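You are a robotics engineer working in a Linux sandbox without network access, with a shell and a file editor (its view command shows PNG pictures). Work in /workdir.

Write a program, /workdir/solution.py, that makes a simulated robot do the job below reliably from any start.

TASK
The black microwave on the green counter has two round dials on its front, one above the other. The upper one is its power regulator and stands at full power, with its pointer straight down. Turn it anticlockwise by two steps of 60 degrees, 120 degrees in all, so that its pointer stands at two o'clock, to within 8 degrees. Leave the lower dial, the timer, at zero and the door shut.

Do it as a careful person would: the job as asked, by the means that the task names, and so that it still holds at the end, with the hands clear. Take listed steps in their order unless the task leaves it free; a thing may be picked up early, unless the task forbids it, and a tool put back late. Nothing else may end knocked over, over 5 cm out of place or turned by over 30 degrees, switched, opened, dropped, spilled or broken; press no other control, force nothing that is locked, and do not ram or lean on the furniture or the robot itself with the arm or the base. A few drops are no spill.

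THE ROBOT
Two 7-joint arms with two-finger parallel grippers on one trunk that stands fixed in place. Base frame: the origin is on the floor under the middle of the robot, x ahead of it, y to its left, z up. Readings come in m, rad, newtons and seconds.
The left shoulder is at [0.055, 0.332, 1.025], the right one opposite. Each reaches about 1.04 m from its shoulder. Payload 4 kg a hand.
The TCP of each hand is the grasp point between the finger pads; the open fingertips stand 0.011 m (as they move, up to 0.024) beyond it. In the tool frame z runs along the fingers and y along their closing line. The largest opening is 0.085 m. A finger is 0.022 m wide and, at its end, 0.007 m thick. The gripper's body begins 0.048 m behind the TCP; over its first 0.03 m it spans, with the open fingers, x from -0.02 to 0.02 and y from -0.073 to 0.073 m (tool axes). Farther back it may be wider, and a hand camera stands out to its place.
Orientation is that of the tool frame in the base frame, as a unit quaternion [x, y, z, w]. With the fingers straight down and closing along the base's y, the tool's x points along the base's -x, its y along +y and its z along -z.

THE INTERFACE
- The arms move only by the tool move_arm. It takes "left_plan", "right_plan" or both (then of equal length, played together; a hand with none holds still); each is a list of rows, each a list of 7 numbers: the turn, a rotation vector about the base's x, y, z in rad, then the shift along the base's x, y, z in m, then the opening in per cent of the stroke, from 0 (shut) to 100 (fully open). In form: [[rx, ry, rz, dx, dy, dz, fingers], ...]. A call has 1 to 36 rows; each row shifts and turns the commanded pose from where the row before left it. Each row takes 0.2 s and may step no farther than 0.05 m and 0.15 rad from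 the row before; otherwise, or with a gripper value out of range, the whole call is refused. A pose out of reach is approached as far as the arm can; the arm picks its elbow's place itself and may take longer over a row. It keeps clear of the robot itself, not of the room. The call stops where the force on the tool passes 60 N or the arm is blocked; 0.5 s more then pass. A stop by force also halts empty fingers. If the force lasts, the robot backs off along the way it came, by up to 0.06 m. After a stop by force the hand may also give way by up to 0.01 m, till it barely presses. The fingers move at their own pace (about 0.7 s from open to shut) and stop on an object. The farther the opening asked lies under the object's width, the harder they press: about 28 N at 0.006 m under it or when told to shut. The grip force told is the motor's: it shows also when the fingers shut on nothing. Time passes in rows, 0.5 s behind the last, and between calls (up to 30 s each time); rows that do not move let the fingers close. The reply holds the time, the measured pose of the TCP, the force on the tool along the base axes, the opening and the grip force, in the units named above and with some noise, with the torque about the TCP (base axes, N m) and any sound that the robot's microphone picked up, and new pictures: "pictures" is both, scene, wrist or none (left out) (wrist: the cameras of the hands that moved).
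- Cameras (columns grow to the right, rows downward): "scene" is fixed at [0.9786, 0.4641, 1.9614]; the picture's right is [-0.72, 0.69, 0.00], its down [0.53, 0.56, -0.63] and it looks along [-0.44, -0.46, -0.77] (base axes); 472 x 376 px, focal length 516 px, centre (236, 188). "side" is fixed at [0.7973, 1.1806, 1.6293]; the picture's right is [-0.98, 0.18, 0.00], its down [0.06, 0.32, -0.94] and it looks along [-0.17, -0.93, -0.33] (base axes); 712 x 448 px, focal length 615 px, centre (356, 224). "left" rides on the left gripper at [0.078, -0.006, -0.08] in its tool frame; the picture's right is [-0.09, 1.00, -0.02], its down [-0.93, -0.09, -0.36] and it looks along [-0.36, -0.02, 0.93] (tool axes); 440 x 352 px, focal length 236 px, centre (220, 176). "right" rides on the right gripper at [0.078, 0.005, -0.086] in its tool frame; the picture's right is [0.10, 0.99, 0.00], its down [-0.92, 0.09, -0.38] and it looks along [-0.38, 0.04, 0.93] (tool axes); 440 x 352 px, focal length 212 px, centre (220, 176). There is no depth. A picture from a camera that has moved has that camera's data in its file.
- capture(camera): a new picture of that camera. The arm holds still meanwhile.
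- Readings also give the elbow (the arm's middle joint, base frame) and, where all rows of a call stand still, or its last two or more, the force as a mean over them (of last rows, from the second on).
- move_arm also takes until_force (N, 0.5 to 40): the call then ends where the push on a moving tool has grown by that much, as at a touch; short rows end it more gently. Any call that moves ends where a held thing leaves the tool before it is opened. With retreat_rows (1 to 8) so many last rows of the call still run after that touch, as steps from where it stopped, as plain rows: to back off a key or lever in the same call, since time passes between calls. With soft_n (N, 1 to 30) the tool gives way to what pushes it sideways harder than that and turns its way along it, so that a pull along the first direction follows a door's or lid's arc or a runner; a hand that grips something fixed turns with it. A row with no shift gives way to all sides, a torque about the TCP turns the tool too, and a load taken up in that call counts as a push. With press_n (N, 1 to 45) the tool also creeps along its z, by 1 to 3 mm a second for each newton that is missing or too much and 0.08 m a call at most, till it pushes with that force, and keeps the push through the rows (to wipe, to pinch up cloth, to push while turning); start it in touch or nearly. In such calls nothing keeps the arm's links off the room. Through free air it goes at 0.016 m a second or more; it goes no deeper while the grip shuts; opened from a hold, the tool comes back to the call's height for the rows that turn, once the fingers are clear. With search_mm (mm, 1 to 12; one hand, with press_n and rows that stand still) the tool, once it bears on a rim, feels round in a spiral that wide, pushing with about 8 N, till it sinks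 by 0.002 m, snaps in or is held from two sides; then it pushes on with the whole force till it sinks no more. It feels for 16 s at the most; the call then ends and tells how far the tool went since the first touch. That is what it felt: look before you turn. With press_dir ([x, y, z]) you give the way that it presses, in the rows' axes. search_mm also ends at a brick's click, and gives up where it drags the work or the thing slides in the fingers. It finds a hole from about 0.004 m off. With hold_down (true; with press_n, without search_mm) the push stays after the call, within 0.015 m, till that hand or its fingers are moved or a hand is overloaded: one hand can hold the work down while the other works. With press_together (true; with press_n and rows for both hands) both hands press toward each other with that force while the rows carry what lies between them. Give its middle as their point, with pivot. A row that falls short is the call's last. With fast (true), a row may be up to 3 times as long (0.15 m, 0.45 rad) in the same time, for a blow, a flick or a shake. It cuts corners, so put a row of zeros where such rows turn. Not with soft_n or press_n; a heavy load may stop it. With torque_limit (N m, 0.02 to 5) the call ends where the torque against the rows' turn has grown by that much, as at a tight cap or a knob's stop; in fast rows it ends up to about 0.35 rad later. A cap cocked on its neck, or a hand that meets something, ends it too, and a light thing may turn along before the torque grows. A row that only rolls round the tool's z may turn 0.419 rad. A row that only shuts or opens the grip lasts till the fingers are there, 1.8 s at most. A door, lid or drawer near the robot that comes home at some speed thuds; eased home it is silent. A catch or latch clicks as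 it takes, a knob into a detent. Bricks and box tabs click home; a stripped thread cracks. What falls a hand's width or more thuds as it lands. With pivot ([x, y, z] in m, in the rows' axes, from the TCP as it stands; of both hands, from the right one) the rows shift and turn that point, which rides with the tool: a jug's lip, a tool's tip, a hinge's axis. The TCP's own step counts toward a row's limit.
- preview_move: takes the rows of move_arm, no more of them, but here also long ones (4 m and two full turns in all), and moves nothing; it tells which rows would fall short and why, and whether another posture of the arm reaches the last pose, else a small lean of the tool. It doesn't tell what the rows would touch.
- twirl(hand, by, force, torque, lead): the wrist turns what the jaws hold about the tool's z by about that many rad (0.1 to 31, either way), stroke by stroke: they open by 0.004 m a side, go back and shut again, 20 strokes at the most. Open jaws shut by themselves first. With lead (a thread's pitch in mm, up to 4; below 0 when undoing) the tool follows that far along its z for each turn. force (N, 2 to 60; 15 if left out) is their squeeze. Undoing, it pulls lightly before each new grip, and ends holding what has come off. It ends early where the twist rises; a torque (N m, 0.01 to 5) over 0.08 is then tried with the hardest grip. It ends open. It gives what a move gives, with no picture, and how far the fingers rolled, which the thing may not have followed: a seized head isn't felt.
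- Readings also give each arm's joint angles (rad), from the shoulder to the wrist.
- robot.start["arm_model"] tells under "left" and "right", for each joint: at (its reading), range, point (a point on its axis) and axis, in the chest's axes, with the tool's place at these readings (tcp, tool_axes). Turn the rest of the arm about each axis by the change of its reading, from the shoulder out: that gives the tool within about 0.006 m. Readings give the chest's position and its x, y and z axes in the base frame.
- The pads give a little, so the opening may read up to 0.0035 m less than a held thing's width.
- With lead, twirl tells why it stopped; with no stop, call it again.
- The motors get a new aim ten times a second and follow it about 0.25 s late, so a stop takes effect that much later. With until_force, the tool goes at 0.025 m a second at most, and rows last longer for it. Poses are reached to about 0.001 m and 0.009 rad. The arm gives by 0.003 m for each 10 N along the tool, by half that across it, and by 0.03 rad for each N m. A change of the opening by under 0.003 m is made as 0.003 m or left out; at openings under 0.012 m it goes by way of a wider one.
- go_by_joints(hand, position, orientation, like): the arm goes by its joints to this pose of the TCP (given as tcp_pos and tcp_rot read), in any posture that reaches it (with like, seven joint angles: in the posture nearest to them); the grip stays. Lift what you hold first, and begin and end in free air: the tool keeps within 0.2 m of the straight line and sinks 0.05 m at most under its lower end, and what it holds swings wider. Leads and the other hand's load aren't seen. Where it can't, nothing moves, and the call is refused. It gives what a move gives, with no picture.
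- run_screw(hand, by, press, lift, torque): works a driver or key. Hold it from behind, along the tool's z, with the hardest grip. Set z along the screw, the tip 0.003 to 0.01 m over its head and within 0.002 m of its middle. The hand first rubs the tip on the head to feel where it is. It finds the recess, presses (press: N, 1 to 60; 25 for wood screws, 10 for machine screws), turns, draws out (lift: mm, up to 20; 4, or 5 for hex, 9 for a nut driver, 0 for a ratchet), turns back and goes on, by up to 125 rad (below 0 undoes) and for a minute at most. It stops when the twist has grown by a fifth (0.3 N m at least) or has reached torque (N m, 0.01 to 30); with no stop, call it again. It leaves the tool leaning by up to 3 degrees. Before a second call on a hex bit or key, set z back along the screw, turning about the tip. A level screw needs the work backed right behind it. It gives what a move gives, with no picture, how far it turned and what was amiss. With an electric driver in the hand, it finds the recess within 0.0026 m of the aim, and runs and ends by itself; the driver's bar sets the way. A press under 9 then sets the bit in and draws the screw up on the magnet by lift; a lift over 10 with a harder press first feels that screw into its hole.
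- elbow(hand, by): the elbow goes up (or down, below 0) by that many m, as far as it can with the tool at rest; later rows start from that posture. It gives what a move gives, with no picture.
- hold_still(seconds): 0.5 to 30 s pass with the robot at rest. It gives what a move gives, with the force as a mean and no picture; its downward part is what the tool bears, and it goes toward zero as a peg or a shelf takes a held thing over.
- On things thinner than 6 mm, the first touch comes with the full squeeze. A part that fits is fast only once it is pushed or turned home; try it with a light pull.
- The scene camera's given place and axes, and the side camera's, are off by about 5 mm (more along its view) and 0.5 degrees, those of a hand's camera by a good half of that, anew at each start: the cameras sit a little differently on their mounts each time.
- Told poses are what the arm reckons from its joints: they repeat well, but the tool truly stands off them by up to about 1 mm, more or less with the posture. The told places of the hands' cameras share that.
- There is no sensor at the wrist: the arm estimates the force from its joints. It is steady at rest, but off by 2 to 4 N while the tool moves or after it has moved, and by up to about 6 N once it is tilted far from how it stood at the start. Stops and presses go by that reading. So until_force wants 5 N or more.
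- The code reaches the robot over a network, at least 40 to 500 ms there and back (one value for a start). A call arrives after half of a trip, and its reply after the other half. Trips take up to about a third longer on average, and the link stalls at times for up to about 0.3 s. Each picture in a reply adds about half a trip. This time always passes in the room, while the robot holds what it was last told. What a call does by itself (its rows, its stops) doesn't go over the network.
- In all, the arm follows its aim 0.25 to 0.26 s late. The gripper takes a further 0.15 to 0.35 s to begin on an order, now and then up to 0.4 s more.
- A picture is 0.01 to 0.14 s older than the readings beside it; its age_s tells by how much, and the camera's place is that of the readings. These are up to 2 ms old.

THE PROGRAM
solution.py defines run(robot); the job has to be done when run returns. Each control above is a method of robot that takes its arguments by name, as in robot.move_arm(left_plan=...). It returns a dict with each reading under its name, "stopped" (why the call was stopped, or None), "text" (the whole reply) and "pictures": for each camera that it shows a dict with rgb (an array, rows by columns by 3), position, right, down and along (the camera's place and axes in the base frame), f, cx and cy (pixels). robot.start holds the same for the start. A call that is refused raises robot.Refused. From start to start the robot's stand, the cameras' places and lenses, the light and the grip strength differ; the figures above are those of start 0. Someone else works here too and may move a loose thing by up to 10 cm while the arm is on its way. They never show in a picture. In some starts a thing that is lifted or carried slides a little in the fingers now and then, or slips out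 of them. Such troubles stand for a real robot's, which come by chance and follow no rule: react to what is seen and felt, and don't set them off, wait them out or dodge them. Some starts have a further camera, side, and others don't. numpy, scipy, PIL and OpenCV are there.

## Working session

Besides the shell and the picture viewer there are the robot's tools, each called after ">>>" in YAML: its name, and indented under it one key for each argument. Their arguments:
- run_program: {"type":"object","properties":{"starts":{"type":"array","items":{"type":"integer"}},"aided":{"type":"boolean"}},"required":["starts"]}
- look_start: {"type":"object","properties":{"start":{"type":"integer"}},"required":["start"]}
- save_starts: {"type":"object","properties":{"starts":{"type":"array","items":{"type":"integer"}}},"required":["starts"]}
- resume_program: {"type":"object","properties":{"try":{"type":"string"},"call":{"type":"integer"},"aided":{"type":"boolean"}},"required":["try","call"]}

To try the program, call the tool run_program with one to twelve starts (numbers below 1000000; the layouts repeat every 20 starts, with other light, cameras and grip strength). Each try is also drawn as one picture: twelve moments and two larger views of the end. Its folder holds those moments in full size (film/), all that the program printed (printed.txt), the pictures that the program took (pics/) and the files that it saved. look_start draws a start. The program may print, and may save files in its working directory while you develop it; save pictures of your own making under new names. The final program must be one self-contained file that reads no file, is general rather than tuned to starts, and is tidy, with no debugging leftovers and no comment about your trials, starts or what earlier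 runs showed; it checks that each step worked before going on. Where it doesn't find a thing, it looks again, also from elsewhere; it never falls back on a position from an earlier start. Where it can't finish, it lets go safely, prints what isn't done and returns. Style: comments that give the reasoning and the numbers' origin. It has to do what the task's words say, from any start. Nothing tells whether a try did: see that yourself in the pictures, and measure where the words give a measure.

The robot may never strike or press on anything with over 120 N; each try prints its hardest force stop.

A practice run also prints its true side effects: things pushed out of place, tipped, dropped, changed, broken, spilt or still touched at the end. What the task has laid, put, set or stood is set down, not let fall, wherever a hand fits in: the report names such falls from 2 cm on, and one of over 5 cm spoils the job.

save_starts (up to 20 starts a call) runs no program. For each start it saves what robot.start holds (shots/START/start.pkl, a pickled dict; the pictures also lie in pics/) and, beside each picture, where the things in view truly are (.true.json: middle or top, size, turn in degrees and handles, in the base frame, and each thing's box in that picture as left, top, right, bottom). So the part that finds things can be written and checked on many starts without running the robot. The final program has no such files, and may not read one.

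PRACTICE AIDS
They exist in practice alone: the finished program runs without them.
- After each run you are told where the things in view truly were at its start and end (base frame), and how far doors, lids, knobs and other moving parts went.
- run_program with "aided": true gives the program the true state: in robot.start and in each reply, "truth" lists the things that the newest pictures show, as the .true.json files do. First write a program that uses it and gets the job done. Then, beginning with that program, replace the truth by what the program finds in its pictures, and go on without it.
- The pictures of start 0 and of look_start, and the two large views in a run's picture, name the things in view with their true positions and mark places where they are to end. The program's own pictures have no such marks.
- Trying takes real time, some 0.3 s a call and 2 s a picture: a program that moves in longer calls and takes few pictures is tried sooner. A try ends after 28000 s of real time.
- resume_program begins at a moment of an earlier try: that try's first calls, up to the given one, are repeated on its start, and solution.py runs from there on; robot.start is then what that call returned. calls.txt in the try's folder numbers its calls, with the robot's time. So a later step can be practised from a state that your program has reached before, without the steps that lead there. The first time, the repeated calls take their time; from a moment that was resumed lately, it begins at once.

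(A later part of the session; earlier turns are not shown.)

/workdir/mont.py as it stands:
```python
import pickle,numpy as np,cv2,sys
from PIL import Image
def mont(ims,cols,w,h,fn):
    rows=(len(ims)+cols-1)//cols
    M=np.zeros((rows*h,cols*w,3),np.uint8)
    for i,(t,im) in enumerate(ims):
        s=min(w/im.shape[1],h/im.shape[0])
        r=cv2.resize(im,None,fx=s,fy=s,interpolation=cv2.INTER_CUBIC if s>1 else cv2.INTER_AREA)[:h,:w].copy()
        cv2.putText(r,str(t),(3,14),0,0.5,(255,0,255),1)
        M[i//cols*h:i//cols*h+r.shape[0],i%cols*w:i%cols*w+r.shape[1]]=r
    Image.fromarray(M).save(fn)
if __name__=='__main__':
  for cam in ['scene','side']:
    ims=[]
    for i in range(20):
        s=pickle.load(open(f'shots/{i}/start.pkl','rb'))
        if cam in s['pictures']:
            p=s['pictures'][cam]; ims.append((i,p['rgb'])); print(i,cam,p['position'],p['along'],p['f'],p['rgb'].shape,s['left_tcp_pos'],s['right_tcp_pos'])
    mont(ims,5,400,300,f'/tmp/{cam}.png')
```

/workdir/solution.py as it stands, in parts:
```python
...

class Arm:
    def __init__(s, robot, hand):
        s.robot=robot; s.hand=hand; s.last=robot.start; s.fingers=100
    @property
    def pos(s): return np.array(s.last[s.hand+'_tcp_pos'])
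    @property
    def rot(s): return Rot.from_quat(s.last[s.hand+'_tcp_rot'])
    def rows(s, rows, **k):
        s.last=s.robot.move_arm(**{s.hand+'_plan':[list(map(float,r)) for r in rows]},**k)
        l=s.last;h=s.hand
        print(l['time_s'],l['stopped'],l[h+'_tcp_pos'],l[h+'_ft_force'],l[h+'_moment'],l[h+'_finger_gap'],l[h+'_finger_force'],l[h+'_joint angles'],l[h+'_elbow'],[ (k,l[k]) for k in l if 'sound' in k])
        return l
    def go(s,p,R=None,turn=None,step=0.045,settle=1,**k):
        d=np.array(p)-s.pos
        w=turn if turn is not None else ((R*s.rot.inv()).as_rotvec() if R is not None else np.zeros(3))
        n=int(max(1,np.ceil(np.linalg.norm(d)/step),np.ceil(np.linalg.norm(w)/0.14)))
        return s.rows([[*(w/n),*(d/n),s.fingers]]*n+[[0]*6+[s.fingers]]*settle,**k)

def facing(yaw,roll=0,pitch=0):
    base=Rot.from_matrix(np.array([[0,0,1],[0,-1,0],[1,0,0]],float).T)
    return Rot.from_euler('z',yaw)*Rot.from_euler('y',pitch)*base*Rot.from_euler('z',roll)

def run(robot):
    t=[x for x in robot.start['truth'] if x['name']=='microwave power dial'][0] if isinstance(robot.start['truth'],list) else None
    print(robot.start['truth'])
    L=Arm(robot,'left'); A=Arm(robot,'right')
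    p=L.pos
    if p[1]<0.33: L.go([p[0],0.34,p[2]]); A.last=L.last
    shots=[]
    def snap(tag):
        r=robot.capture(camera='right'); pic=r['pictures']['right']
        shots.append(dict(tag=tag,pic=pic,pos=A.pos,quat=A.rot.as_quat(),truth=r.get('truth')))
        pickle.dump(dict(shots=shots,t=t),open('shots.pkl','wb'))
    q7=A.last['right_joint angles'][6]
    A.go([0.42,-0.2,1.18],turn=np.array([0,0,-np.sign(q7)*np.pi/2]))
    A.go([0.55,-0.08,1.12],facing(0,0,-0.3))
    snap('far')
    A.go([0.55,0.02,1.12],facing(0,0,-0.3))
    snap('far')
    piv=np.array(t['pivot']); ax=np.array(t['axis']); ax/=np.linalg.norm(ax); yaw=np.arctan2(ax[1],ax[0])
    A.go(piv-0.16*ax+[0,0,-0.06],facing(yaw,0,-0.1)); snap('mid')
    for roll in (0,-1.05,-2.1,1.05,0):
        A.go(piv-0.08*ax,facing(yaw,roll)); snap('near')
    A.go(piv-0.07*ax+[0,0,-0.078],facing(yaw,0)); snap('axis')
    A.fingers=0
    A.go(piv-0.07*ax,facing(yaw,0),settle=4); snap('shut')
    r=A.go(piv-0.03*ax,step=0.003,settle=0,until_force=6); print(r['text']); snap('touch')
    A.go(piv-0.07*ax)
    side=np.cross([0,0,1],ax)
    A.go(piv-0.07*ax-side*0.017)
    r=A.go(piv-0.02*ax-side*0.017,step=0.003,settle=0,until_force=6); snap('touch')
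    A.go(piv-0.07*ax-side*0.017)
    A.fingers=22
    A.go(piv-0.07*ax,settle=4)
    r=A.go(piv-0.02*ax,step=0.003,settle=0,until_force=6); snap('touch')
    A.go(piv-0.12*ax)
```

View /tmp/z.png

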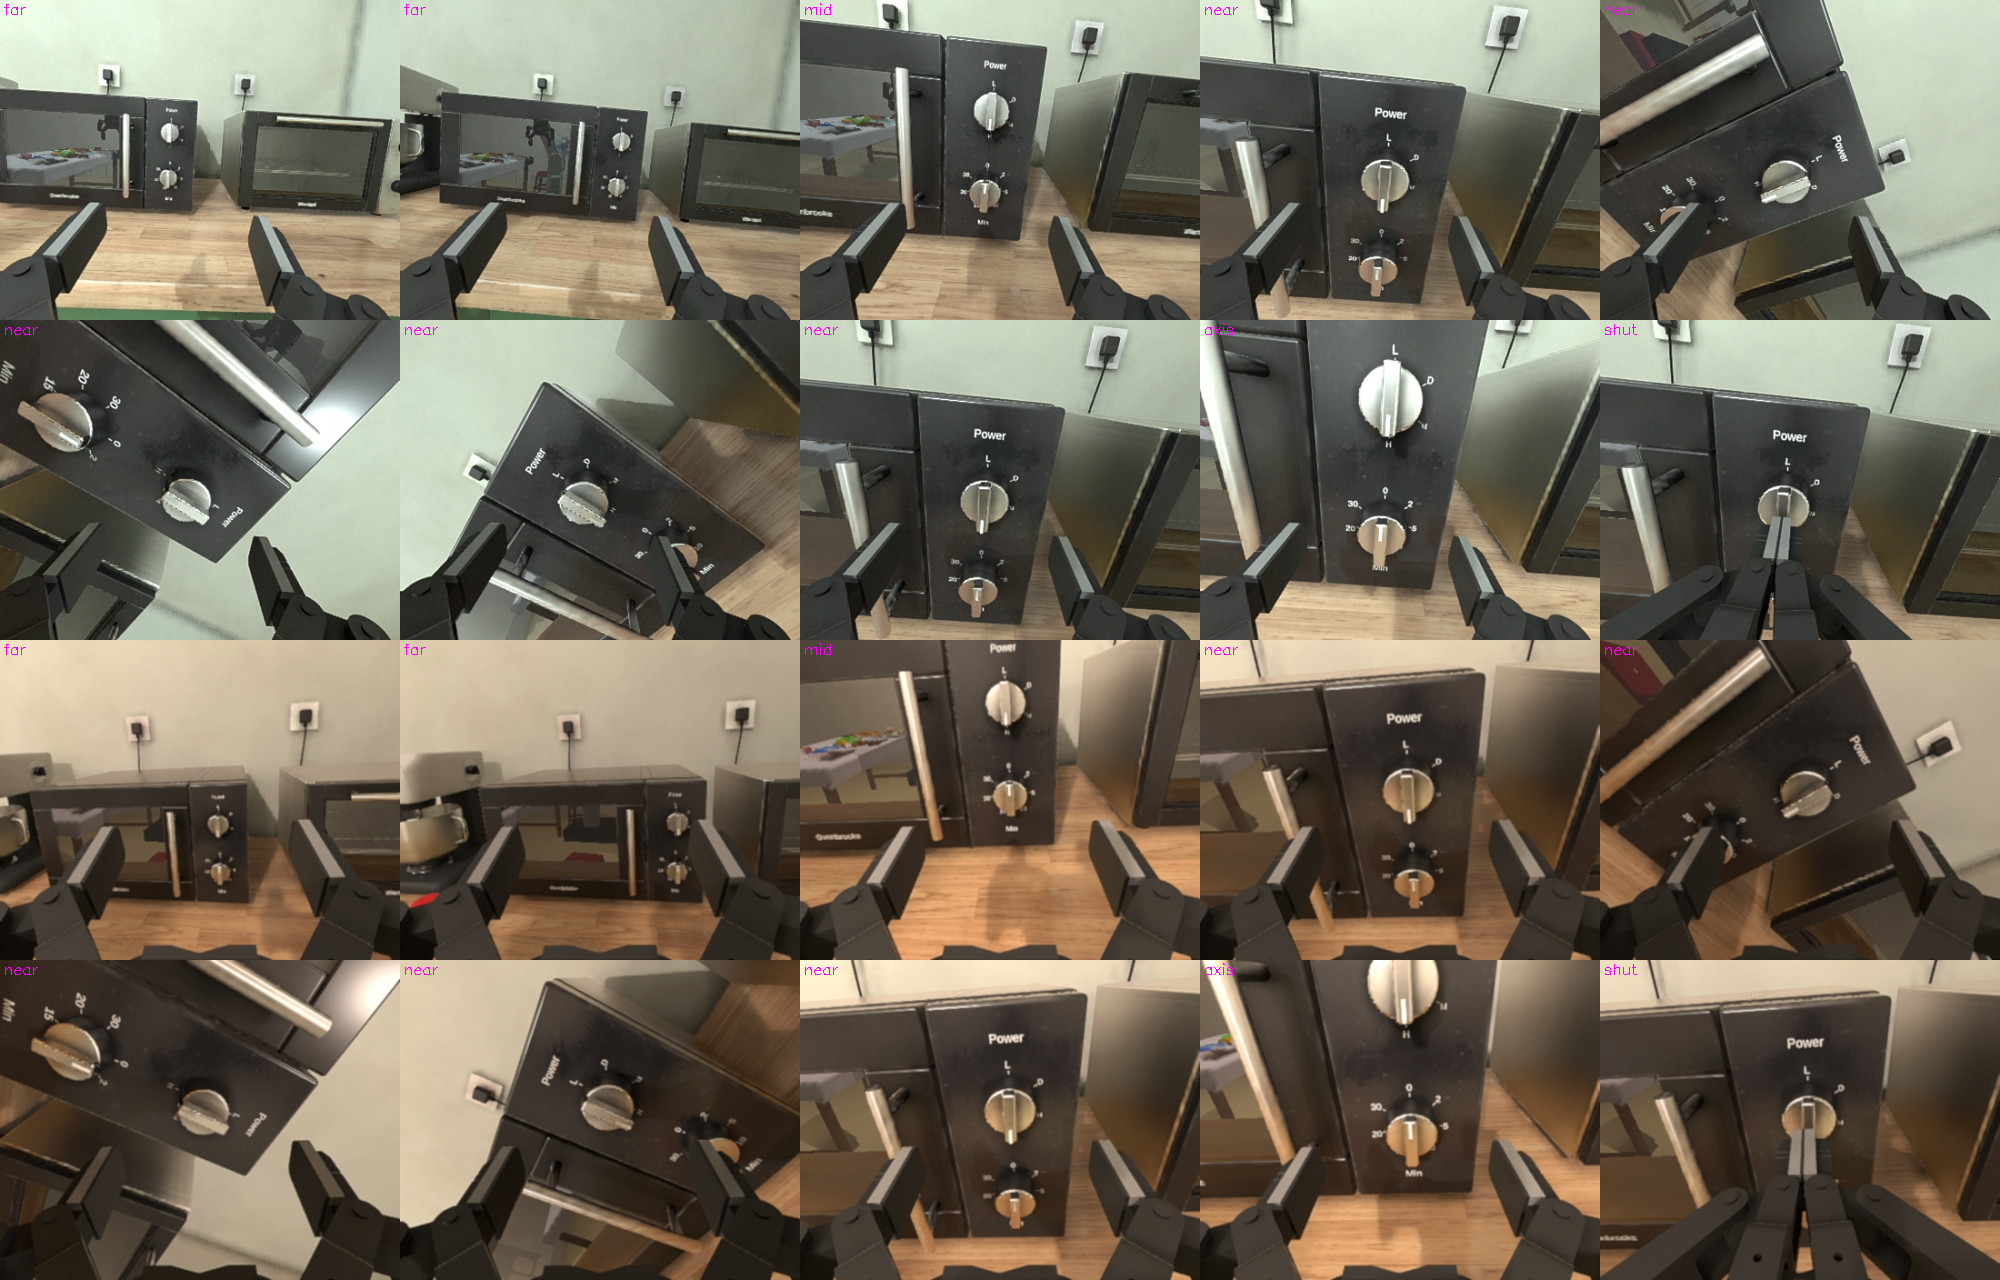

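View /workdir/runs/002_start1/film.png

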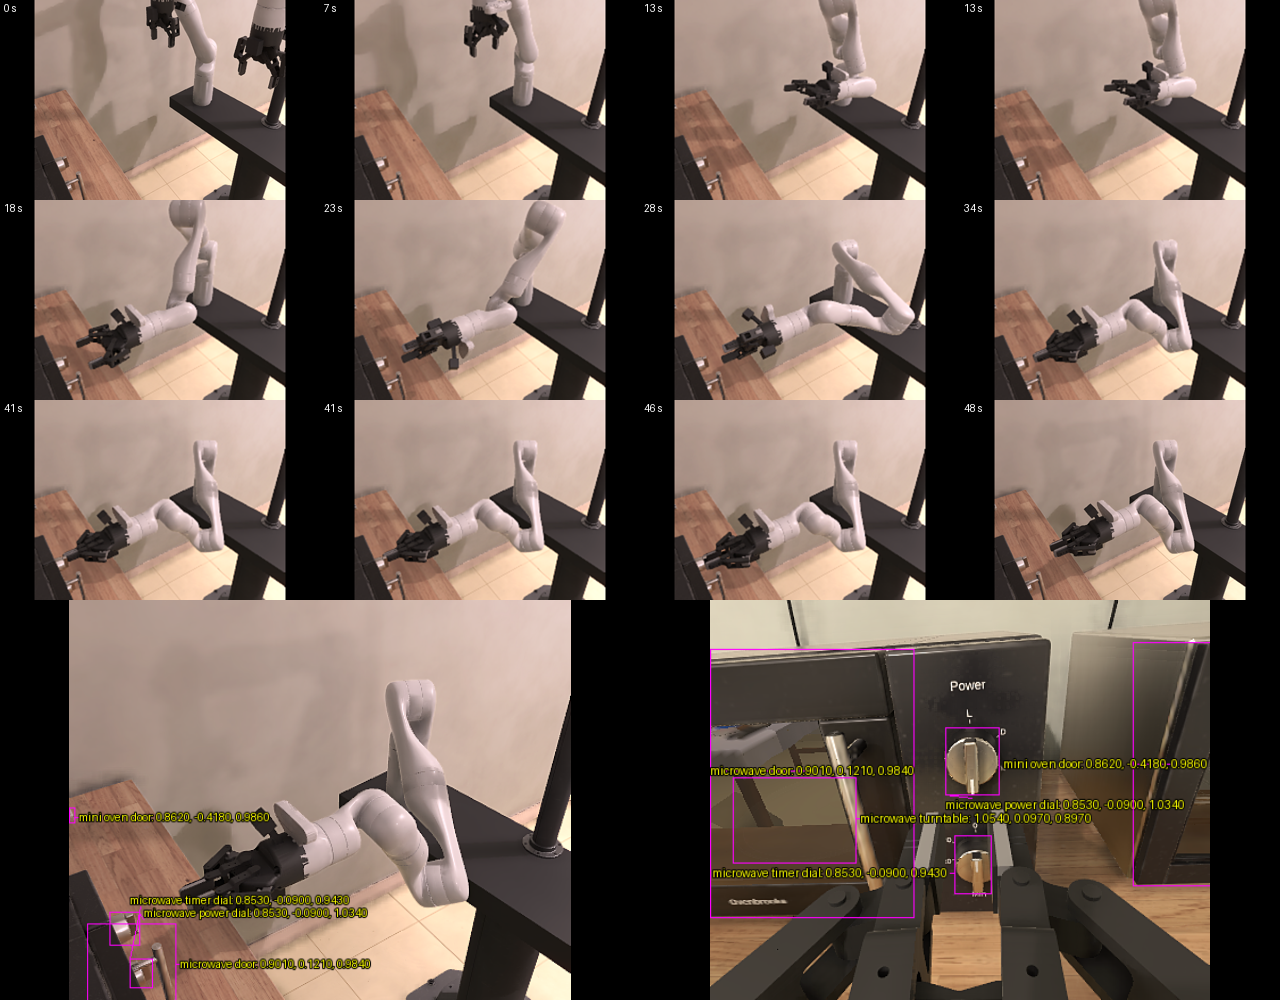

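```bash
cd /workdir; python3 - <<'E'
import pickle,numpy as np
from scipy.spatial.transform import Rotation as Rot
np.set_printoptions(precision=3,suppress=True)
for i in range(20):
    s=pickle.load(open(f'shots/{i}/start.pkl','rb'))
    R=Rot.from_quat(s['right_tcp_rot']).inv();p=s['pictures']['right']
    a=R.apply(p['along'])
    print(i,R.apply(np.array(p['position'])-s['right_tcp_pos']),a,R.apply(p['right']),round(np.degrees(np.arctan2(-a[0],a[2]))),round(np.degrees(np.arctan(176/p['f']))))
E
cp solution.py explore1.py
python3 - <<'E'
s=open('/workdir/explore1.py').read()
s=s[:s.index('def run')]+'''
def run(robot):
    t=[x for x in robot.start['truth'] if x['name']=='microwave power dial'][0]
    L=Arm(robot,'left'); A=Arm(robot,'right')
    mount=A.rot.inv().apply(np.array(robot.start['pictures']['right']['position'])-A.pos)
    p=L.pos
    if p[1]<0.33: L.go([p[0],0.36,p[2]]); A.last=L.last
    shots=[]
    def snap(tag):
        r=robot.capture(camera='right'); pic=r['pictures']['right']
        if 'right_tcp_pos' in r: A.last=r
        else: print('no pose',list(r))
        shots.append(dict(tag=tag,pic=pic,pos=A.pos,quat=A.rot.as_quat(),truth=r.get('truth')))
        pickle.dump(dict(shots=shots,t=t),open('shots.pkl','wb'))
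    def look(eye,target,tag,dip=0.3):
        d=np.array(target)-eye
        R=facing(np.arctan2(d[1],d[0]),0,-np.arctan2(d[2],np.hypot(d[0],d[1]))-dip)
        A.go(eye-R.apply(mount),R,settle=2); snap(tag)
    A.last=robot.go_by_joints(hand='right',position=[0.54,-0.08,1.14],orientation=list(facing(0.15).as_quat()),like=[0.6,0.7,-0.3,2.2,-0.7,-1.6,0.3])
    print(A.last['text'])
    snap('far')
    piv=np.array(t['pivot']); ax=np.array(t['axis']); ax/=np.linalg.norm(ax); yaw=np.arctan2(ax[1],ax[0])
    side=np.cross([0,0,1],ax); up=np.array([0,0,1.])
    face=piv-0.022*ax
    look(np.array([0.5,0.06,1.2]),face-0.05*up,'far')
    for sg in (1,-1):
        R=facing(yaw)
        A.go(face-0.18*ax+0.045*sg*side+0.04*up-R.apply(mount),R,settle=2); snap('mid')
    look(face-0.14*ax,face,'front',0.2)
    A.fingers=26
    A.go(face-0.075*ax,facing(yaw,0),settle=2); snap('roll')
    for k in (-1,-1):
        A.go(face-0.075*ax,turn=k*ax*np.pi/3,settle=2); snap('roll')
    A.go(face-0.075*ax,facing(yaw,0),settle=2)
    A.go(face-0.045*ax,facing(yaw,0),settle=2)
    A.go(face-0.018*ax,step=0.002,settle=0,until_force=9)
    print('touch',(A.pos-piv)@ax)
    A.rows([[0,0,0,*(-0.002*ax),26]]+[[0]*6+[26]]*3)
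    A.rows([[0]*7]*4); snap('grip')
    for k in range(6):
        r=A.rows([[*(-ax*np.radians(4)),0,0,0,0]]*5+[[0]*7]*2,torque_limit=0.8)
        print([l for l in r['text'].split('\\n') if not l.startswith(('left','right_','chest','time'))], r['right_tcp_rot'])
    snap('grip')
    A.rows([[0]*6+[26]]*3)
    A.go(A.pos-0.06*ax,step=0.015)
    A.fingers=100
    A.go(A.pos,facing(yaw,0))
    look(face-0.14*ax,face,'front',0.2)
'''
open('/workdir/solution.py','w').write(s)
open('/workdir/explore2.py','w').write(s)
E
```

```text
0 [ 0.077  0.005 -0.085] [-0.376  0.039  0.926] [ 0.102  0.995 -0.001] 22 40
1 [ 0.076  0.005 -0.08 ] [-0.5   -0.059  0.864] [-0.063  0.998  0.032] 30 33
2 [ 0.074  0.003 -0.082] [-0.466  0.017  0.885] [-0.069  0.996 -0.056] 28 36
3 [ 0.081 -0.006 -0.081] [-0.48  -0.062  0.875] [0.001 0.997 0.071] 29 37
4 [ 0.077  0.002 -0.079] [-0.484 -0.032  0.874] [0.036 0.998 0.057] 29 37
5 [ 0.078 -0.    -0.085] [-0.366 -0.023  0.93 ] [0.019 0.999 0.032] 21 36
6 [ 0.074  0.004 -0.079] [-0.376  0.013  0.927] [-0.01   1.    -0.018] 22 40
7 [ 0.082  0.004 -0.081] [-0.399  0.066  0.914] [ 0.117  0.993 -0.02 ] 24 38
8 [ 0.073  0.006 -0.081] [-0.42   0.052  0.906] [ 0.09   0.996 -0.016] 25 36
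9 [ 0.08   0.004 -0.08 ] [-0.487 -0.044  0.872] [-0.108  0.994 -0.01 ] 29 34
10 [ 0.076 -0.002 -0.082] [-0.398  0.044  0.916] [-0.028  0.998 -0.06 ] 23 39
11 [ 0.076  0.004 -0.085] [-0.45   0.028  0.893] [ 0.042  0.999 -0.01 ] 27 36
12 [ 0.074  0.003 -0.083] [-0.408 -0.062  0.911] [-0.069  0.997  0.037] 24 40
13 [ 0.079  0.001 -0.079] [-0.37   0.026  0.929] [0.106 0.994 0.014] 22 37
14 [ 0.075  0.003 -0.083] [-0.468 -0.057  0.882] [-0.083  0.996  0.02 ] 28 35
15 [ 0.083  0.001 -0.084] [-0.49  -0.038  0.871] [-0.068  0.998  0.005] 29 37
16 [ 0.076  0.    -0.083] [-0.411 -0.034  0.911] [-0.029  0.999  0.024] 24 37
17 [ 0.08   0.    -0.082] [-0.368  0.018  0.93 ] [-0.072  0.996 -0.048] 22 36
18 [ 0.077  0.001 -0.084] [-0.419  0.002  0.908] [0.085 0.996 0.038] 25 39
19 [ 0.081  0.004 -0.082] [-0.481 -0.02   0.876] [0.007 1.    0.026] 29 38
```

>>> run_program:
  starts: [0,1,6]
  aided: true

```text
start 0: the program ran to its end; ended at 69 s after 34 calls; force stops 0; side effects: none; picture: runs/003_start0/film.png
truly, at the start (base frame, m): microwave power dial middle [0.897, -0.045, 1.177], turned to 180.0 degrees (shut 0.0, open 180.0)
truly, at the end (base frame, m): microwave power dial middle [0.897, -0.045, 1.177], turned to 60.2 degrees (shut 0.0, open 180.0); microwave timer dial middle [0.897, -0.045, 1.073], turned to -0.0 degrees (shut 0.0, open 300.0); microwave door middle [0.934, 0.198, 1.12], turned to 0.0 degrees (shut 0.0, open 100.0); microwave turntable middle [1.11, 0.184, 1.021], turned to 0.0 degrees (shut 0.0, open 90.0); mini oven door middle [0.935, -0.418, 1.123], turned to -0.0 degrees (shut 0.0, open 88.0)
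truly, parts that move: microwave power dial turns from 0 (shut) to 180 (open) degrees: 180 at the start, 60.2 to 180 on the way, 60.2 at the end; microwave timer dial turns from 0 (shut) to 300 (open) degrees: -0 at the start, -0 to -0 on the way, -0 at the end; microwave door turns from 0 (shut) to 100 (open) degrees: 0 at the start, 0 to 0 on the way, 0 at the end; microwave turntable turns from 0 (shut) to 90 (open) degrees: 0 at the start, 0 to 0 on the way, 0 at the end; mini oven door turns from 0 (shut) to 88 (open) degrees: -0 at the start, -0 to -0 on the way, -0 at the end
, -0.862, -0.869, 0.956] [0.3471, -0.2279, 1.3148] []
no pose ['stopped', 'text', 'taken', 'truth', 'pictures']
47.0 None [0.8626, -0.0442, 1.1773] [-1.8, -0.7, -1.7] [0.02, -0.29, -0.32] 0.0095 27.7 [0.41, 0.803, -0.251, 1.26, -0.895, -0.829, 1.265] [0.339, -0.215, 1.318] []
["right joints allow a turn about the tool's z of: [6.109, -6.109]"] [0.7, 0.109, 0.693, 0.134]
49.3 None [0.8626, -0.0443, 1.1774] [-2.6, -0.2, -0.3] [0.14, 0.33, -0.44] 0.0095 28.2 [0.463, 0.794, -0.152, 1.262, -0.923, -0.796, 1.574] [0.33, -0.201, 1.3211] []
["right joints allow a turn about the tool's z of: [6.283, -5.76]"] [0.67, 0.228, 0.659, 0.255]
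51.6 None [0.8627, -0.0445, 1.1771] [-0.8, -2.2, -0.6] [0.15, 0.16, 0.03] 0.0095 28.0 [0.499, 0.789, -0.079, 1.267, -0.929, -0.768, 1.883] [0.324, -0.1919, 1.3218] []
["right joints allow a turn about the tool's z of: [6.283, -5.411]", 'heard: click'] [0.618, 0.342, 0.607, 0.365]
53.8 None [0.8627, -0.0445, 1.1773] [-0.7, -0.8, -0.7] [-0.09, -0.04, -0.16] 0.0095 27.5 [0.55, 0.784, 0.021, 1.271, -0.951, -0.724, 2.187] [0.316, -0.1789, 1.323] []
["right joints allow a turn about the tool's z of: [6.283, -5.061]"] [0.549, 0.445, 0.534, 0.464]
56.1 None [0.8627, -0.0445, 1.1774] [-1.4, 0.8, 2.4] [0.04, 0.02, -0.69] 0.0095 28.3 [0.602, 0.784, 0.124, 1.278, -0.96, -0.688, 2.484] [0.3079, -0.1659, 1.3221] []
["right joints allow a turn about the tool's z of: [6.283, -4.712]"] [0.461, 0.533, 0.446, 0.552]
58.4 None [0.8627, -0.0445, 1.1776] [-0.3, 0.6, 3.2] [0.16, -0.04, -0.09] 0.0095 27.4 [0.642, 0.785, 0.201, 1.279, -0.97, -0.654, 2.789] [0.3021, -0.156, 1.321] []
["right joints allow a turn about the tool's z of: [6.283, -4.363]", 'heard: click'] [0.363, 0.604, 0.346, 0.619]
no pose ['stopped', 'text', 'taken', 'truth', 'pictures']
60.7 None [0.8627, -0.0442, 1.1768] [-2.3, 0.1, -0.5] [0.16, -0.06, -0.3] 0.0224 0.0 [0.642, 0.787, 0.199, 1.281, -0.969, -0.656, 2.787] [0.3029, -0.156, 1.321] []
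62.7 None [0.8022, -0.0422, 1.1773] [-1.8, -0.4, -1.4] [-0.07, -0.22, -0.33] 0.0224 0.1 [0.717, 0.682, 0.197, 1.492, -0.934, -0.764, 2.717] [0.2642, -0.1591, 1.3509] []
66.8 None [0.8028, -0.0419, 1.1772] [-1.0, -0.1, -0.4] [0.19, -0.22, -0.09] 0.0852 0.0 [0.408, 0.709, -0.325, 1.473, -0.86, -0.962, 0.859] [0.3119, -0.227, 1.3459] []
68.4 None [0.8481, -0.039, 1.1181] [0.5, 1.8, 0.6] [0.03, -0.09, -0.51] 0.0852 0.0 [0.421, 0.967, -0.243, 1.375, -0.56, -1.178, 0.588] [0.378, -0.1939, 1.265] []
no pose ['stopped', 'text', 'taken', 'truth', 'pictures']

start 1: the program ran to its end; ended at 63 s after 35 calls; force stops 0; side effects: none; picture: runs/003_start1/film.png
truly, at the start (base frame, m): microwave power dial middle [0.853, -0.09, 1.034], turned to 180.0 degrees (shut 0.0, open 180.0)
truly, at the end (base frame, m): microwave power dial middle [0.853, -0.09, 1.034], turned to 60.1 degrees (shut 0.0, open 180.0); microwave timer dial middle [0.853, -0.09, 0.943], turned to -0.0 degrees (shut 0.0, open 300.0); microwave door middle [0.901, 0.121, 0.984], turned to 0.0 degrees (shut 0.0, open 100.0); microwave turntable middle [1.054, 0.097, 0.897], turned to 0.0 degrees (shut 0.0, open 90.0); mini oven door middle [0.862, -0.418, 0.986], turned to -0.0 degrees (shut 0.0, open 88.0)
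truly, parts that move: microwave power dial turns from 0 (shut) to 180 (open) degrees: 180 at the start, 60.1 to 180 on the way, 60.1 at the end; microwave timer dial turns from 0 (shut) to 300 (open) degrees: -0 at the start, -0 to -0 on the way, -0 at the end; microwave door turns from 0 (shut) to 100 (open) degrees: 0 at the start, 0 to 0 on the way, 0 at the end; microwave turntable turns from 0 (shut) to 90 (open) degrees: 0 at the start, 0 to 0 on the way, 0 at the end; mini oven door turns from 0 (shut) to 88 (open) degrees: -0 at the start, -0 to -0 on the way, -0 at the end; dial turns from 0 (shut) to 355 (open) degrees: 0 at the start, 0 to 0 on the way, 0 at the end
1.548, -0.7, -1.166, 0.588] [0.376, -0.2068, 1.2741] []
no pose ['stopped', 'text', 'taken', 'truth', 'pictures']
42.6 None [0.8203, -0.0875, 1.0341] [-1.0, -4.2, -2.3] [0.08, -0.26, 0.29] 0.0084 33.8 [0.452, 0.927, -0.157, 1.552, -0.731, -1.119, 0.881] [0.3651, -0.188, 1.2783] []
["right joints allow a turn about the tool's z of: [5.934, -6.109]"] [0.702, 0.087, 0.688, 0.16]
44.5 None [0.8204, -0.0873, 1.0339] [1.6, -3.6, -1.7] [-0.02, -0.31, 0.09] 0.0084 34.0 [0.513, 0.918, -0.051, 1.553, -0.757, -1.073, 1.175] [0.354, -0.17, 1.28] []
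["right joints allow a turn about the tool's z of: [6.283, -5.76]"] [0.677, 0.208, 0.65, 0.277]
46.5 None [0.8201, -0.087, 1.0336] [-1.6, -3.9, -2.9] [0.12, -0.72, 0.45] 0.0084 34.2 [0.564, 0.918, 0.033, 1.553, -0.78, -1.038, 1.48] [0.3449, -0.156, 1.2801] []
["right joints allow a turn about the tool's z of: [6.283, -5.411]", 'heard: click'] [0.63, 0.322, 0.592, 0.386]
49.2 None [0.8201, -0.0869, 1.0333] [-3.3, -2.3, -5.0] [-0.03, -0.69, 0.19] 0.0084 34.4 [0.628, 0.916, 0.14, 1.557, -0.805, -0.984, 1.777] [0.3342, -0.1379, 1.2799] []
["right joints allow a turn about the tool's z of: [6.283, -5.061]"] [0.566, 0.427, 0.515, 0.482]
51.2 None [0.8203, -0.0869, 1.0329] [-2.1, -0.7, -6.4] [-0.01, -0.43, -0.07] 0.0084 34.2 [0.679, 0.922, 0.227, 1.56, -0.819, -0.944, 2.077] [0.3249, -0.1228, 1.2779] []
["right joints allow a turn about the tool's z of: [6.283, -4.712]"] [0.484, 0.519, 0.424, 0.563]
53.2 None [0.8203, -0.087, 1.0325] [-1.7, -1.6, -7.2] [-0.06, -0.21, 0.13] 0.0084 34.3 [0.744, 0.935, 0.337, 1.564, -0.834, -0.895, 2.365] [0.314, -0.104, 1.2729] []
["right joints allow a turn about the tool's z of: [6.283, -4.363]", 'heard: click'] [0.386, 0.595, 0.319, 0.629]
no pose ['stopped', 'text', 'taken', 'truth', 'pictures']
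56.1 None [0.8203, -0.087, 1.0324] [-4.4, -0.3, -1.7] [0.01, -0.42, 0.15] 0.022 0.1 [0.744, 0.935, 0.337, 1.562, -0.836, -0.894, 2.365] [0.314, -0.104, 1.2729] []
57.7 None [0.76, -0.0812, 1.034] [-1.4, -2.0, -1.7] [-0.01, -0.43, 0.18] 0.0224 0.1 [0.834, 0.873, 0.337, 1.745, -0.853, -1.007, 2.318] [0.282, -0.0942, 1.294] []
61.4 None [0.7605, -0.081, 1.0342] [-2.6, -1.9, -1.3] [-0.01, -0.29, 0.31] 0.0851 0.1 [0.476, 0.871, -0.222, 1.731, -0.749, -1.265, 0.49] [0.348, -0.188, 1.2969] []
62.8 None [0.798, -0.0781, 0.9761] [-1.9, -0.4, -1.5] [0.01, -0.35, 0.02] 0.0851 0.0 [0.499, 1.155, -0.12, 1.543, -0.606, -1.473, 0.344] [0.4002, -0.151, 1.195] []
no pose ['stopped', 'text', 'taken', 'truth', 'pictures']

start 6: the program ran to its end; ended at 61 s after 35 calls; force stops 0; side effects: none; picture: runs/003_start6/film.png
truly, at the start (base frame, m): microwave power dial middle [0.866, 0.054, 1.01], turned to 180.0 degrees (shut 0.0, open 180.0)
truly, at the end (base frame, m): microwave power dial middle [0.866, 0.054, 1.01], turned to 60.3 degrees (shut 0.0, open 180.0); microwave timer dial middle [0.866, 0.054, 0.921], turned to -0.0 degrees (shut 0.0, open 300.0); microwave door middle [0.873, 0.267, 0.961], turned to 0.0 degrees (shut 0.0, open 100.0); microwave turntable middle [1.026, 0.273, 0.876], turned to 0.0 degrees (shut 0.0, open 90.0); mini oven door middle [0.938, -0.261, 0.963], turned to -0.0 degrees (shut 0.0, open 88.0); dial middle [0.736, 0.485, 0.875], turned to 0.0 degrees (shut 0.0, open 355.0)
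truly, parts that move: microwave power dial turns from 0 (shut) to 180 (open) degrees: 180 at the start, 59.8 to 180 on the way, 60.3 at the end; microwave timer dial turns from 0 (shut) to 300 (open) degrees: -0 at the start, -0 to -0 on the way, -0 at the end; microwave door turns from 0 (shut) to 100 (open) degrees: 0 at the start, 0 to 0 on the way, 0 at the end; microwave turntable turns from 0 (shut) to 90 (open) degrees: 0 at the start, 0 to 0 on the way, 0 at the end; mini oven door turns from 0 (shut) to 88 (open) degrees: -0 at the start, -0 to -0 on the way, -0 at the end; dial turns from 0 (shut) to 355 (open) degrees: 0 at the start, 0 to 0 on the way, 0 at the end
086, -0.351, 1.316, -0.597, -1.072, 0.672] [0.3939, -0.168, 1.223] []
no pose ['stopped', 'text', 'taken', 'truth', 'pictures']
41.5 None [0.8327, 0.0519, 1.0106] [-0.6, 2.5, -3.0] [0.18, -0.29, 0.0] 0.0084 43.4 [0.527, 1.065, -0.232, 1.319, -0.637, -1.025, 0.953] [0.3801, -0.1498, 1.2302] []
["right joints allow a turn about the tool's z of: [5.934, -6.283]"] [0.69, 0.157, 0.701, 0.09]
43.6 None [0.8327, 0.0521, 1.0104] [-1.6, 3.9, -3.6] [0.05, -0.29, 0.42] 0.0084 44.1 [0.586, 1.051, -0.117, 1.323, -0.675, -0.979, 1.232] [0.3673, -0.1329, 1.2341] []
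["right joints allow a turn about the tool's z of: [6.283, -5.934]"] [0.653, 0.272, 0.675, 0.209]
45.7 None [0.8327, 0.0523, 1.0099] [0.2, 3.5, -3.7] [0.24, -0.25, 0.19] 0.0084 44.1 [0.642, 1.047, -0.014, 1.323, -0.71, -0.941, 1.531] [0.355, -0.116, 1.235] []
["right joints allow a turn about the tool's z of: [6.283, -5.585]", 'heard: click'] [0.595, 0.383, 0.627, 0.326]
47.7 None [0.8327, 0.0524, 1.0095] [-1.4, 5.0, -3.4] [0.22, -0.22, -0.57] 0.0084 43.8 [0.695, 1.045, 0.089, 1.325, -0.74, -0.899, 1.824] [0.343, -0.1009, 1.2348] []
["right joints allow a turn about the tool's z of: [6.283, -5.236]"] [0.52, 0.48, 0.562, 0.429]
49.7 None [0.8327, 0.0522, 1.0091] [0.4, 3.6, -2.1] [0.14, -0.04, -0.31] 0.0084 43.6 [0.757, 1.049, 0.208, 1.328, -0.77, -0.846, 2.103] [0.3299, -0.0831, 1.2331] []
["right joints allow a turn about the tool's z of: [6.283, -4.887]"] [0.43, 0.564, 0.478, 0.518]
51.8 None [0.8327, 0.052, 1.0087] [-0.1, 4.2, -2.9] [0.16, -0.02, 0.42] 0.0084 43.7 [0.81, 1.059, 0.311, 1.332, -0.791, -0.803, 2.393] [0.3178, -0.0681, 1.229] []
["right joints allow a turn about the tool's z of: [6.283, -4.538]", 'heard: click'] [0.324, 0.63, 0.38, 0.595]
no pose ['stopped', 'text', 'taken', 'truth', 'pictures']
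53.8 None [0.8331, 0.0509, 1.0101] [0.6, 0.6, -4.0] [0.16, -0.29, 0.07] 0.022 0.2 [0.81, 1.061, 0.311, 1.328, -0.801, -0.806, 2.391] [0.3181, -0.0669, 1.2289] []
55.4 None [0.773, 0.0458, 1.0103] [0.0, -0.6, -3.7] [0.03, -0.32, 0.41] 0.022 0.0 [0.878, 0.981, 0.286, 1.543, -0.787, -0.935, 2.337] [0.289, -0.0639, 1.2569] []
59.2 None [0.7737, 0.0451, 1.0099] [-1.0, 0.6, -3.2] [0.08, -0.18, 0.16] 0.0847 0.0 [0.527, 1.005, -0.314, 1.524, -0.641, -1.197, 0.59] [0.3691, -0.1571, 1.2519] []
60.7 None [0.8081, 0.0524, 0.9525] [-1.4, 2.4, -1.9] [-0.03, -0.02, -0.14] 0.0851 0.2 [0.546, 1.278, -0.236, 1.307, -0.459, -1.374, 0.456] [0.4069, -0.126, 1.148] []
no pose ['stopped', 'text', 'taken', 'truth', 'pictures']
```

```bash
cd /workdir; grep -h touch runs/003*/printed.txt; python3 -c "
import pickle,numpy as np
from mont import mont
ims=[];cr=[]
for r in ('003_start0','003_start1','003_start6'):
    d=pickle.load(open(f'runs/{r}/shots.pkl','rb'))
    ims+=[(s['tag'],s['pic']['rgb']) for i,s in enumerate(d['shots']) if i in (0,1,2,5,7,9)]
    for s in d['shots']:
        if s['tag'] in ('front','roll'):
            b=[x for x in s['truth'] if x['name']=='microwave power dial'][0]
            p=s['pic'];v=np.array(b['centre'])-[0.01,0,0]-p['position'];z=v@p['along'];u=int(220+p['f']*(v@p['right'])/z);w=int(176+p['f']*(v@p['down'])/z)
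            cr.append((s['tag'],p['rgb'][max(0,w-48):w+48,u-48:u+48]))
mont(ims,6,330,264,'/tmp/z.png');mont(cr,5,340,340,'/tmp/z2.png')
"
```

```text
touch -0.04693588360249983
touch -0.04450786190933271
touch -0.044814865850189886
```

View /tmp/z.png

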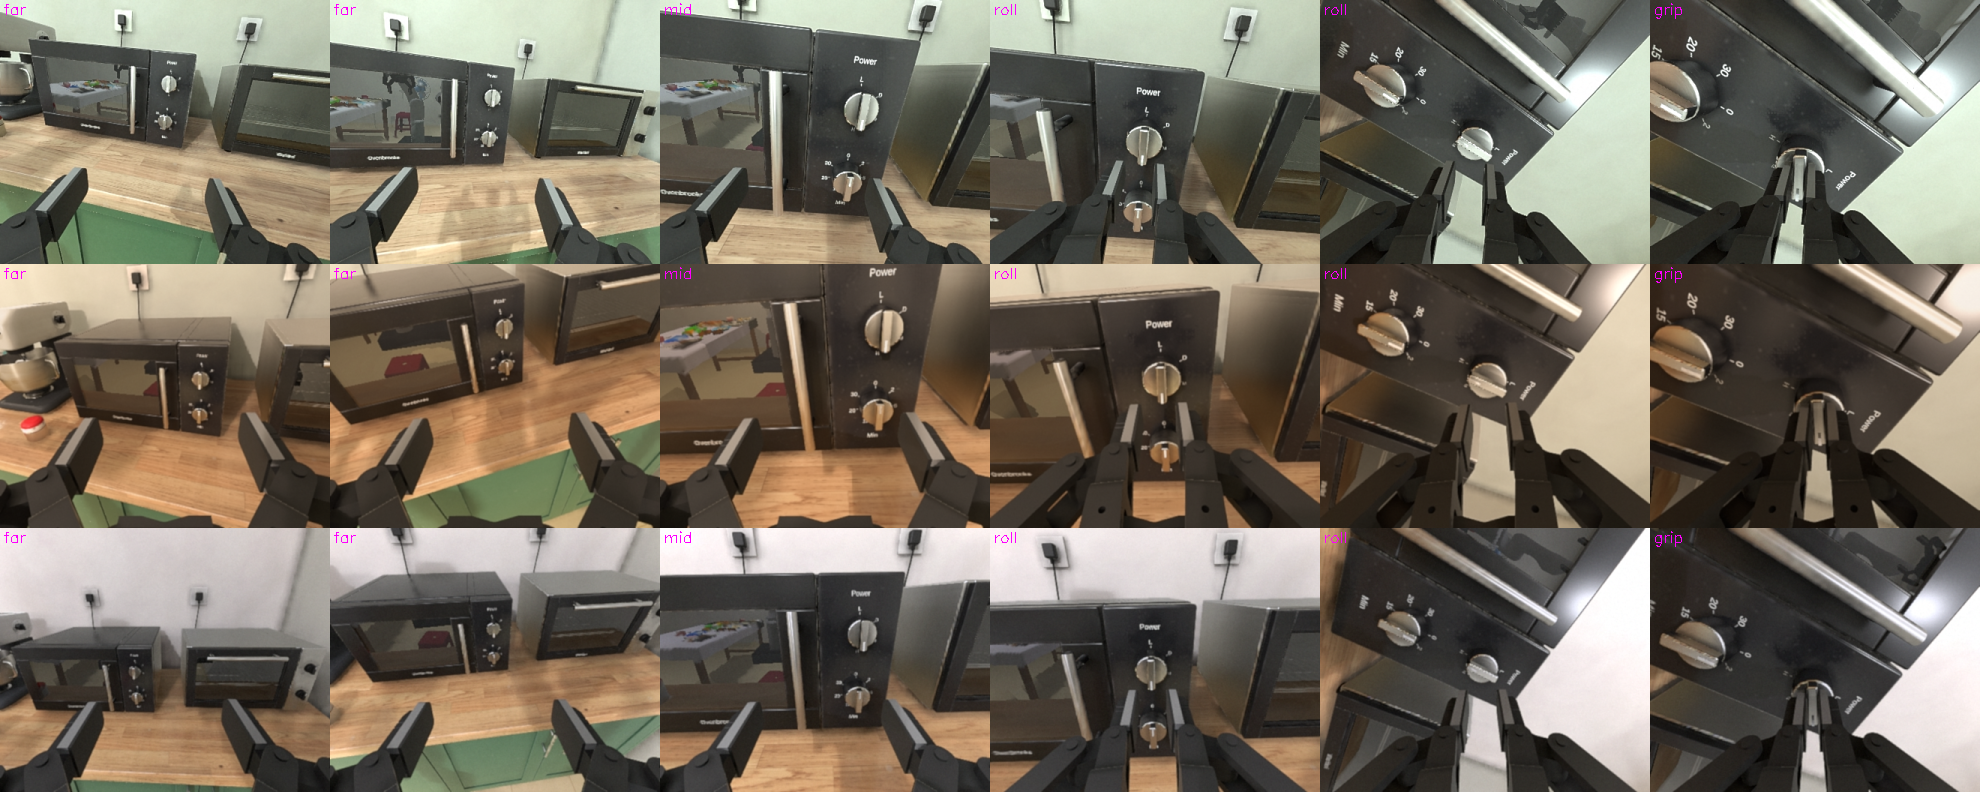

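View /tmp/z2.png

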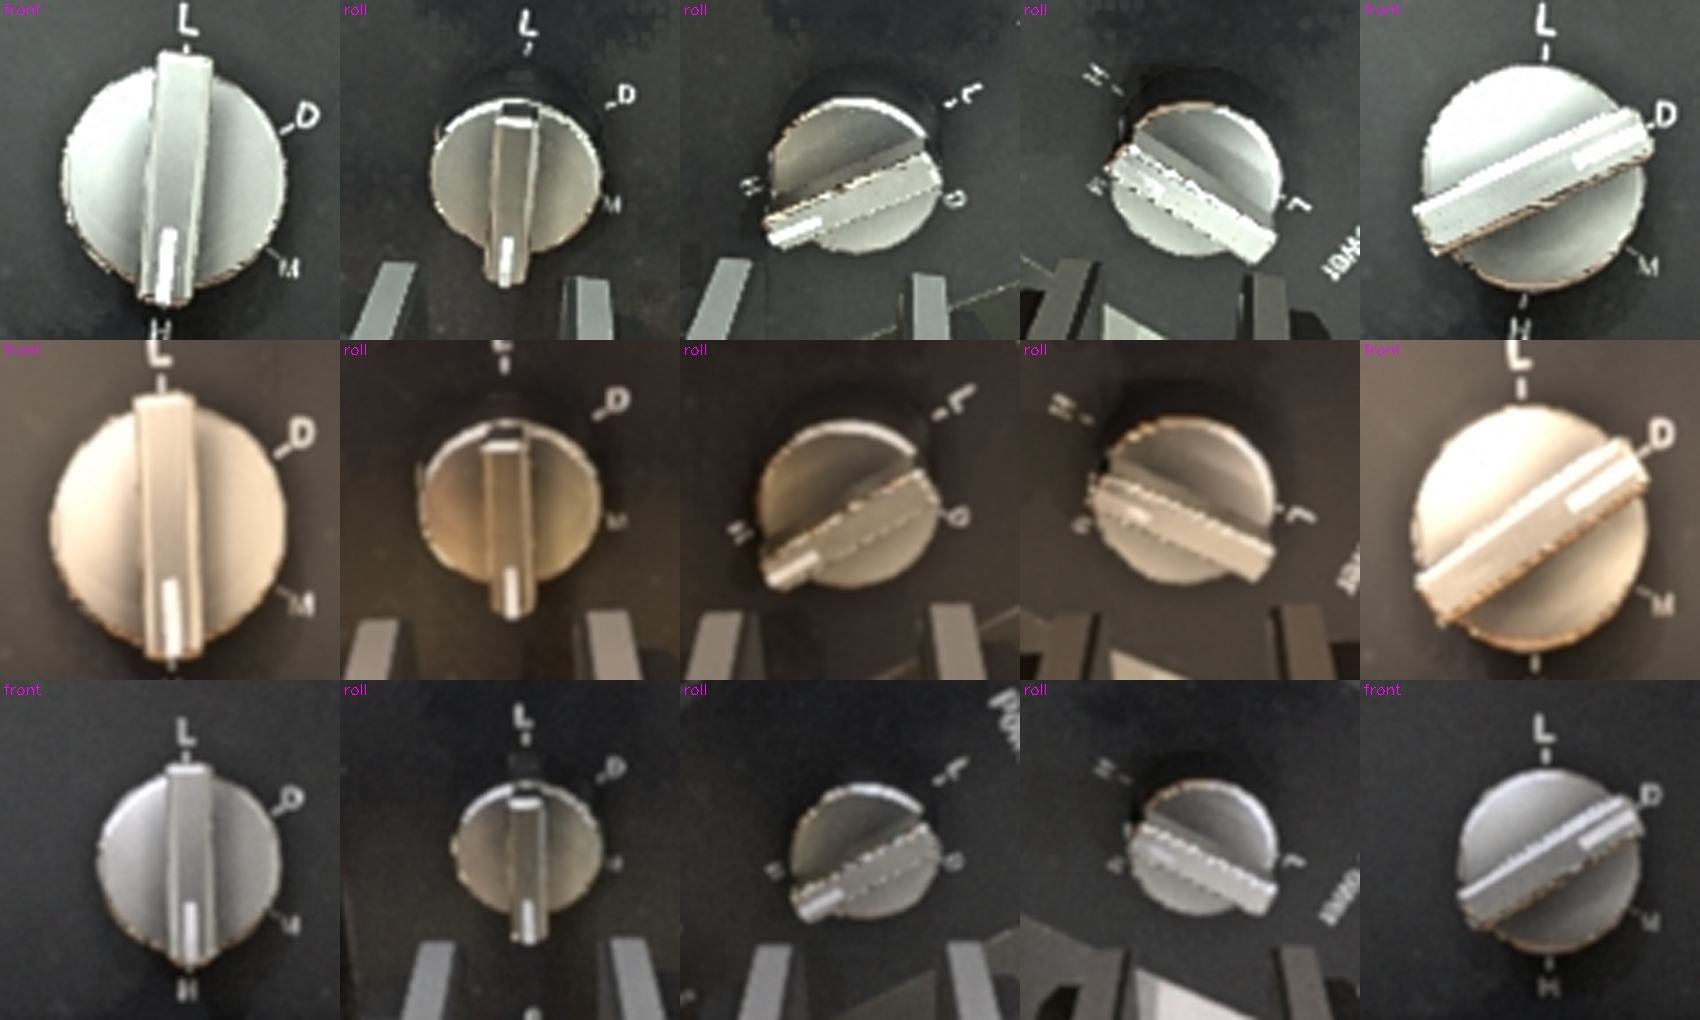

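```bash
cd /workdir; python3 - <<'E'
s=open('/workdir/explore2.py').read()
s=s[:s.index("    A.last=robot.go_by_joints")]+'''
    A.last=robot.go_by_joints(hand='right',position=[0.54,-0.08,1.12],orientation=list(facing(0.15).as_quat()),like=[0.6,0.7,-0.3,2.2,-0.7,-1.6,0.3])
    print(A.last['text'])
    snap('far')
    piv=np.array(t['pivot']); ax=np.array(t['axis']); ax/=np.linalg.norm(ax); yaw=np.arctan2(ax[1],ax[0])
    up=np.array([0,0,1.])
    face=piv-0.022*ax
    look(np.array([0.47,0.04,1.2]),face-0.05*up,'far')
    for sg in (1,-1):
        R=facing(0,0,-0.1)
        A.go(face+[-0.2,0.05*sg,0.03]-R.apply(mount),R,settle=2); snap('mid')
    for k in (-2,-1,0):
        A.go(face-0.07*ax,facing(yaw,k*np.pi/3),settle=2); snap('roll')
'''
s=s.replace("class Arm:","import builtins\ndef print(*a):\n    with open('log.txt','a') as f: builtins.print(*a,file=f)\nclass Arm:")
open('/workdir/solution.py','w').write(s)
open('/workdir/explore3.py','w').write(s)
E
```

```text
(no output)
```

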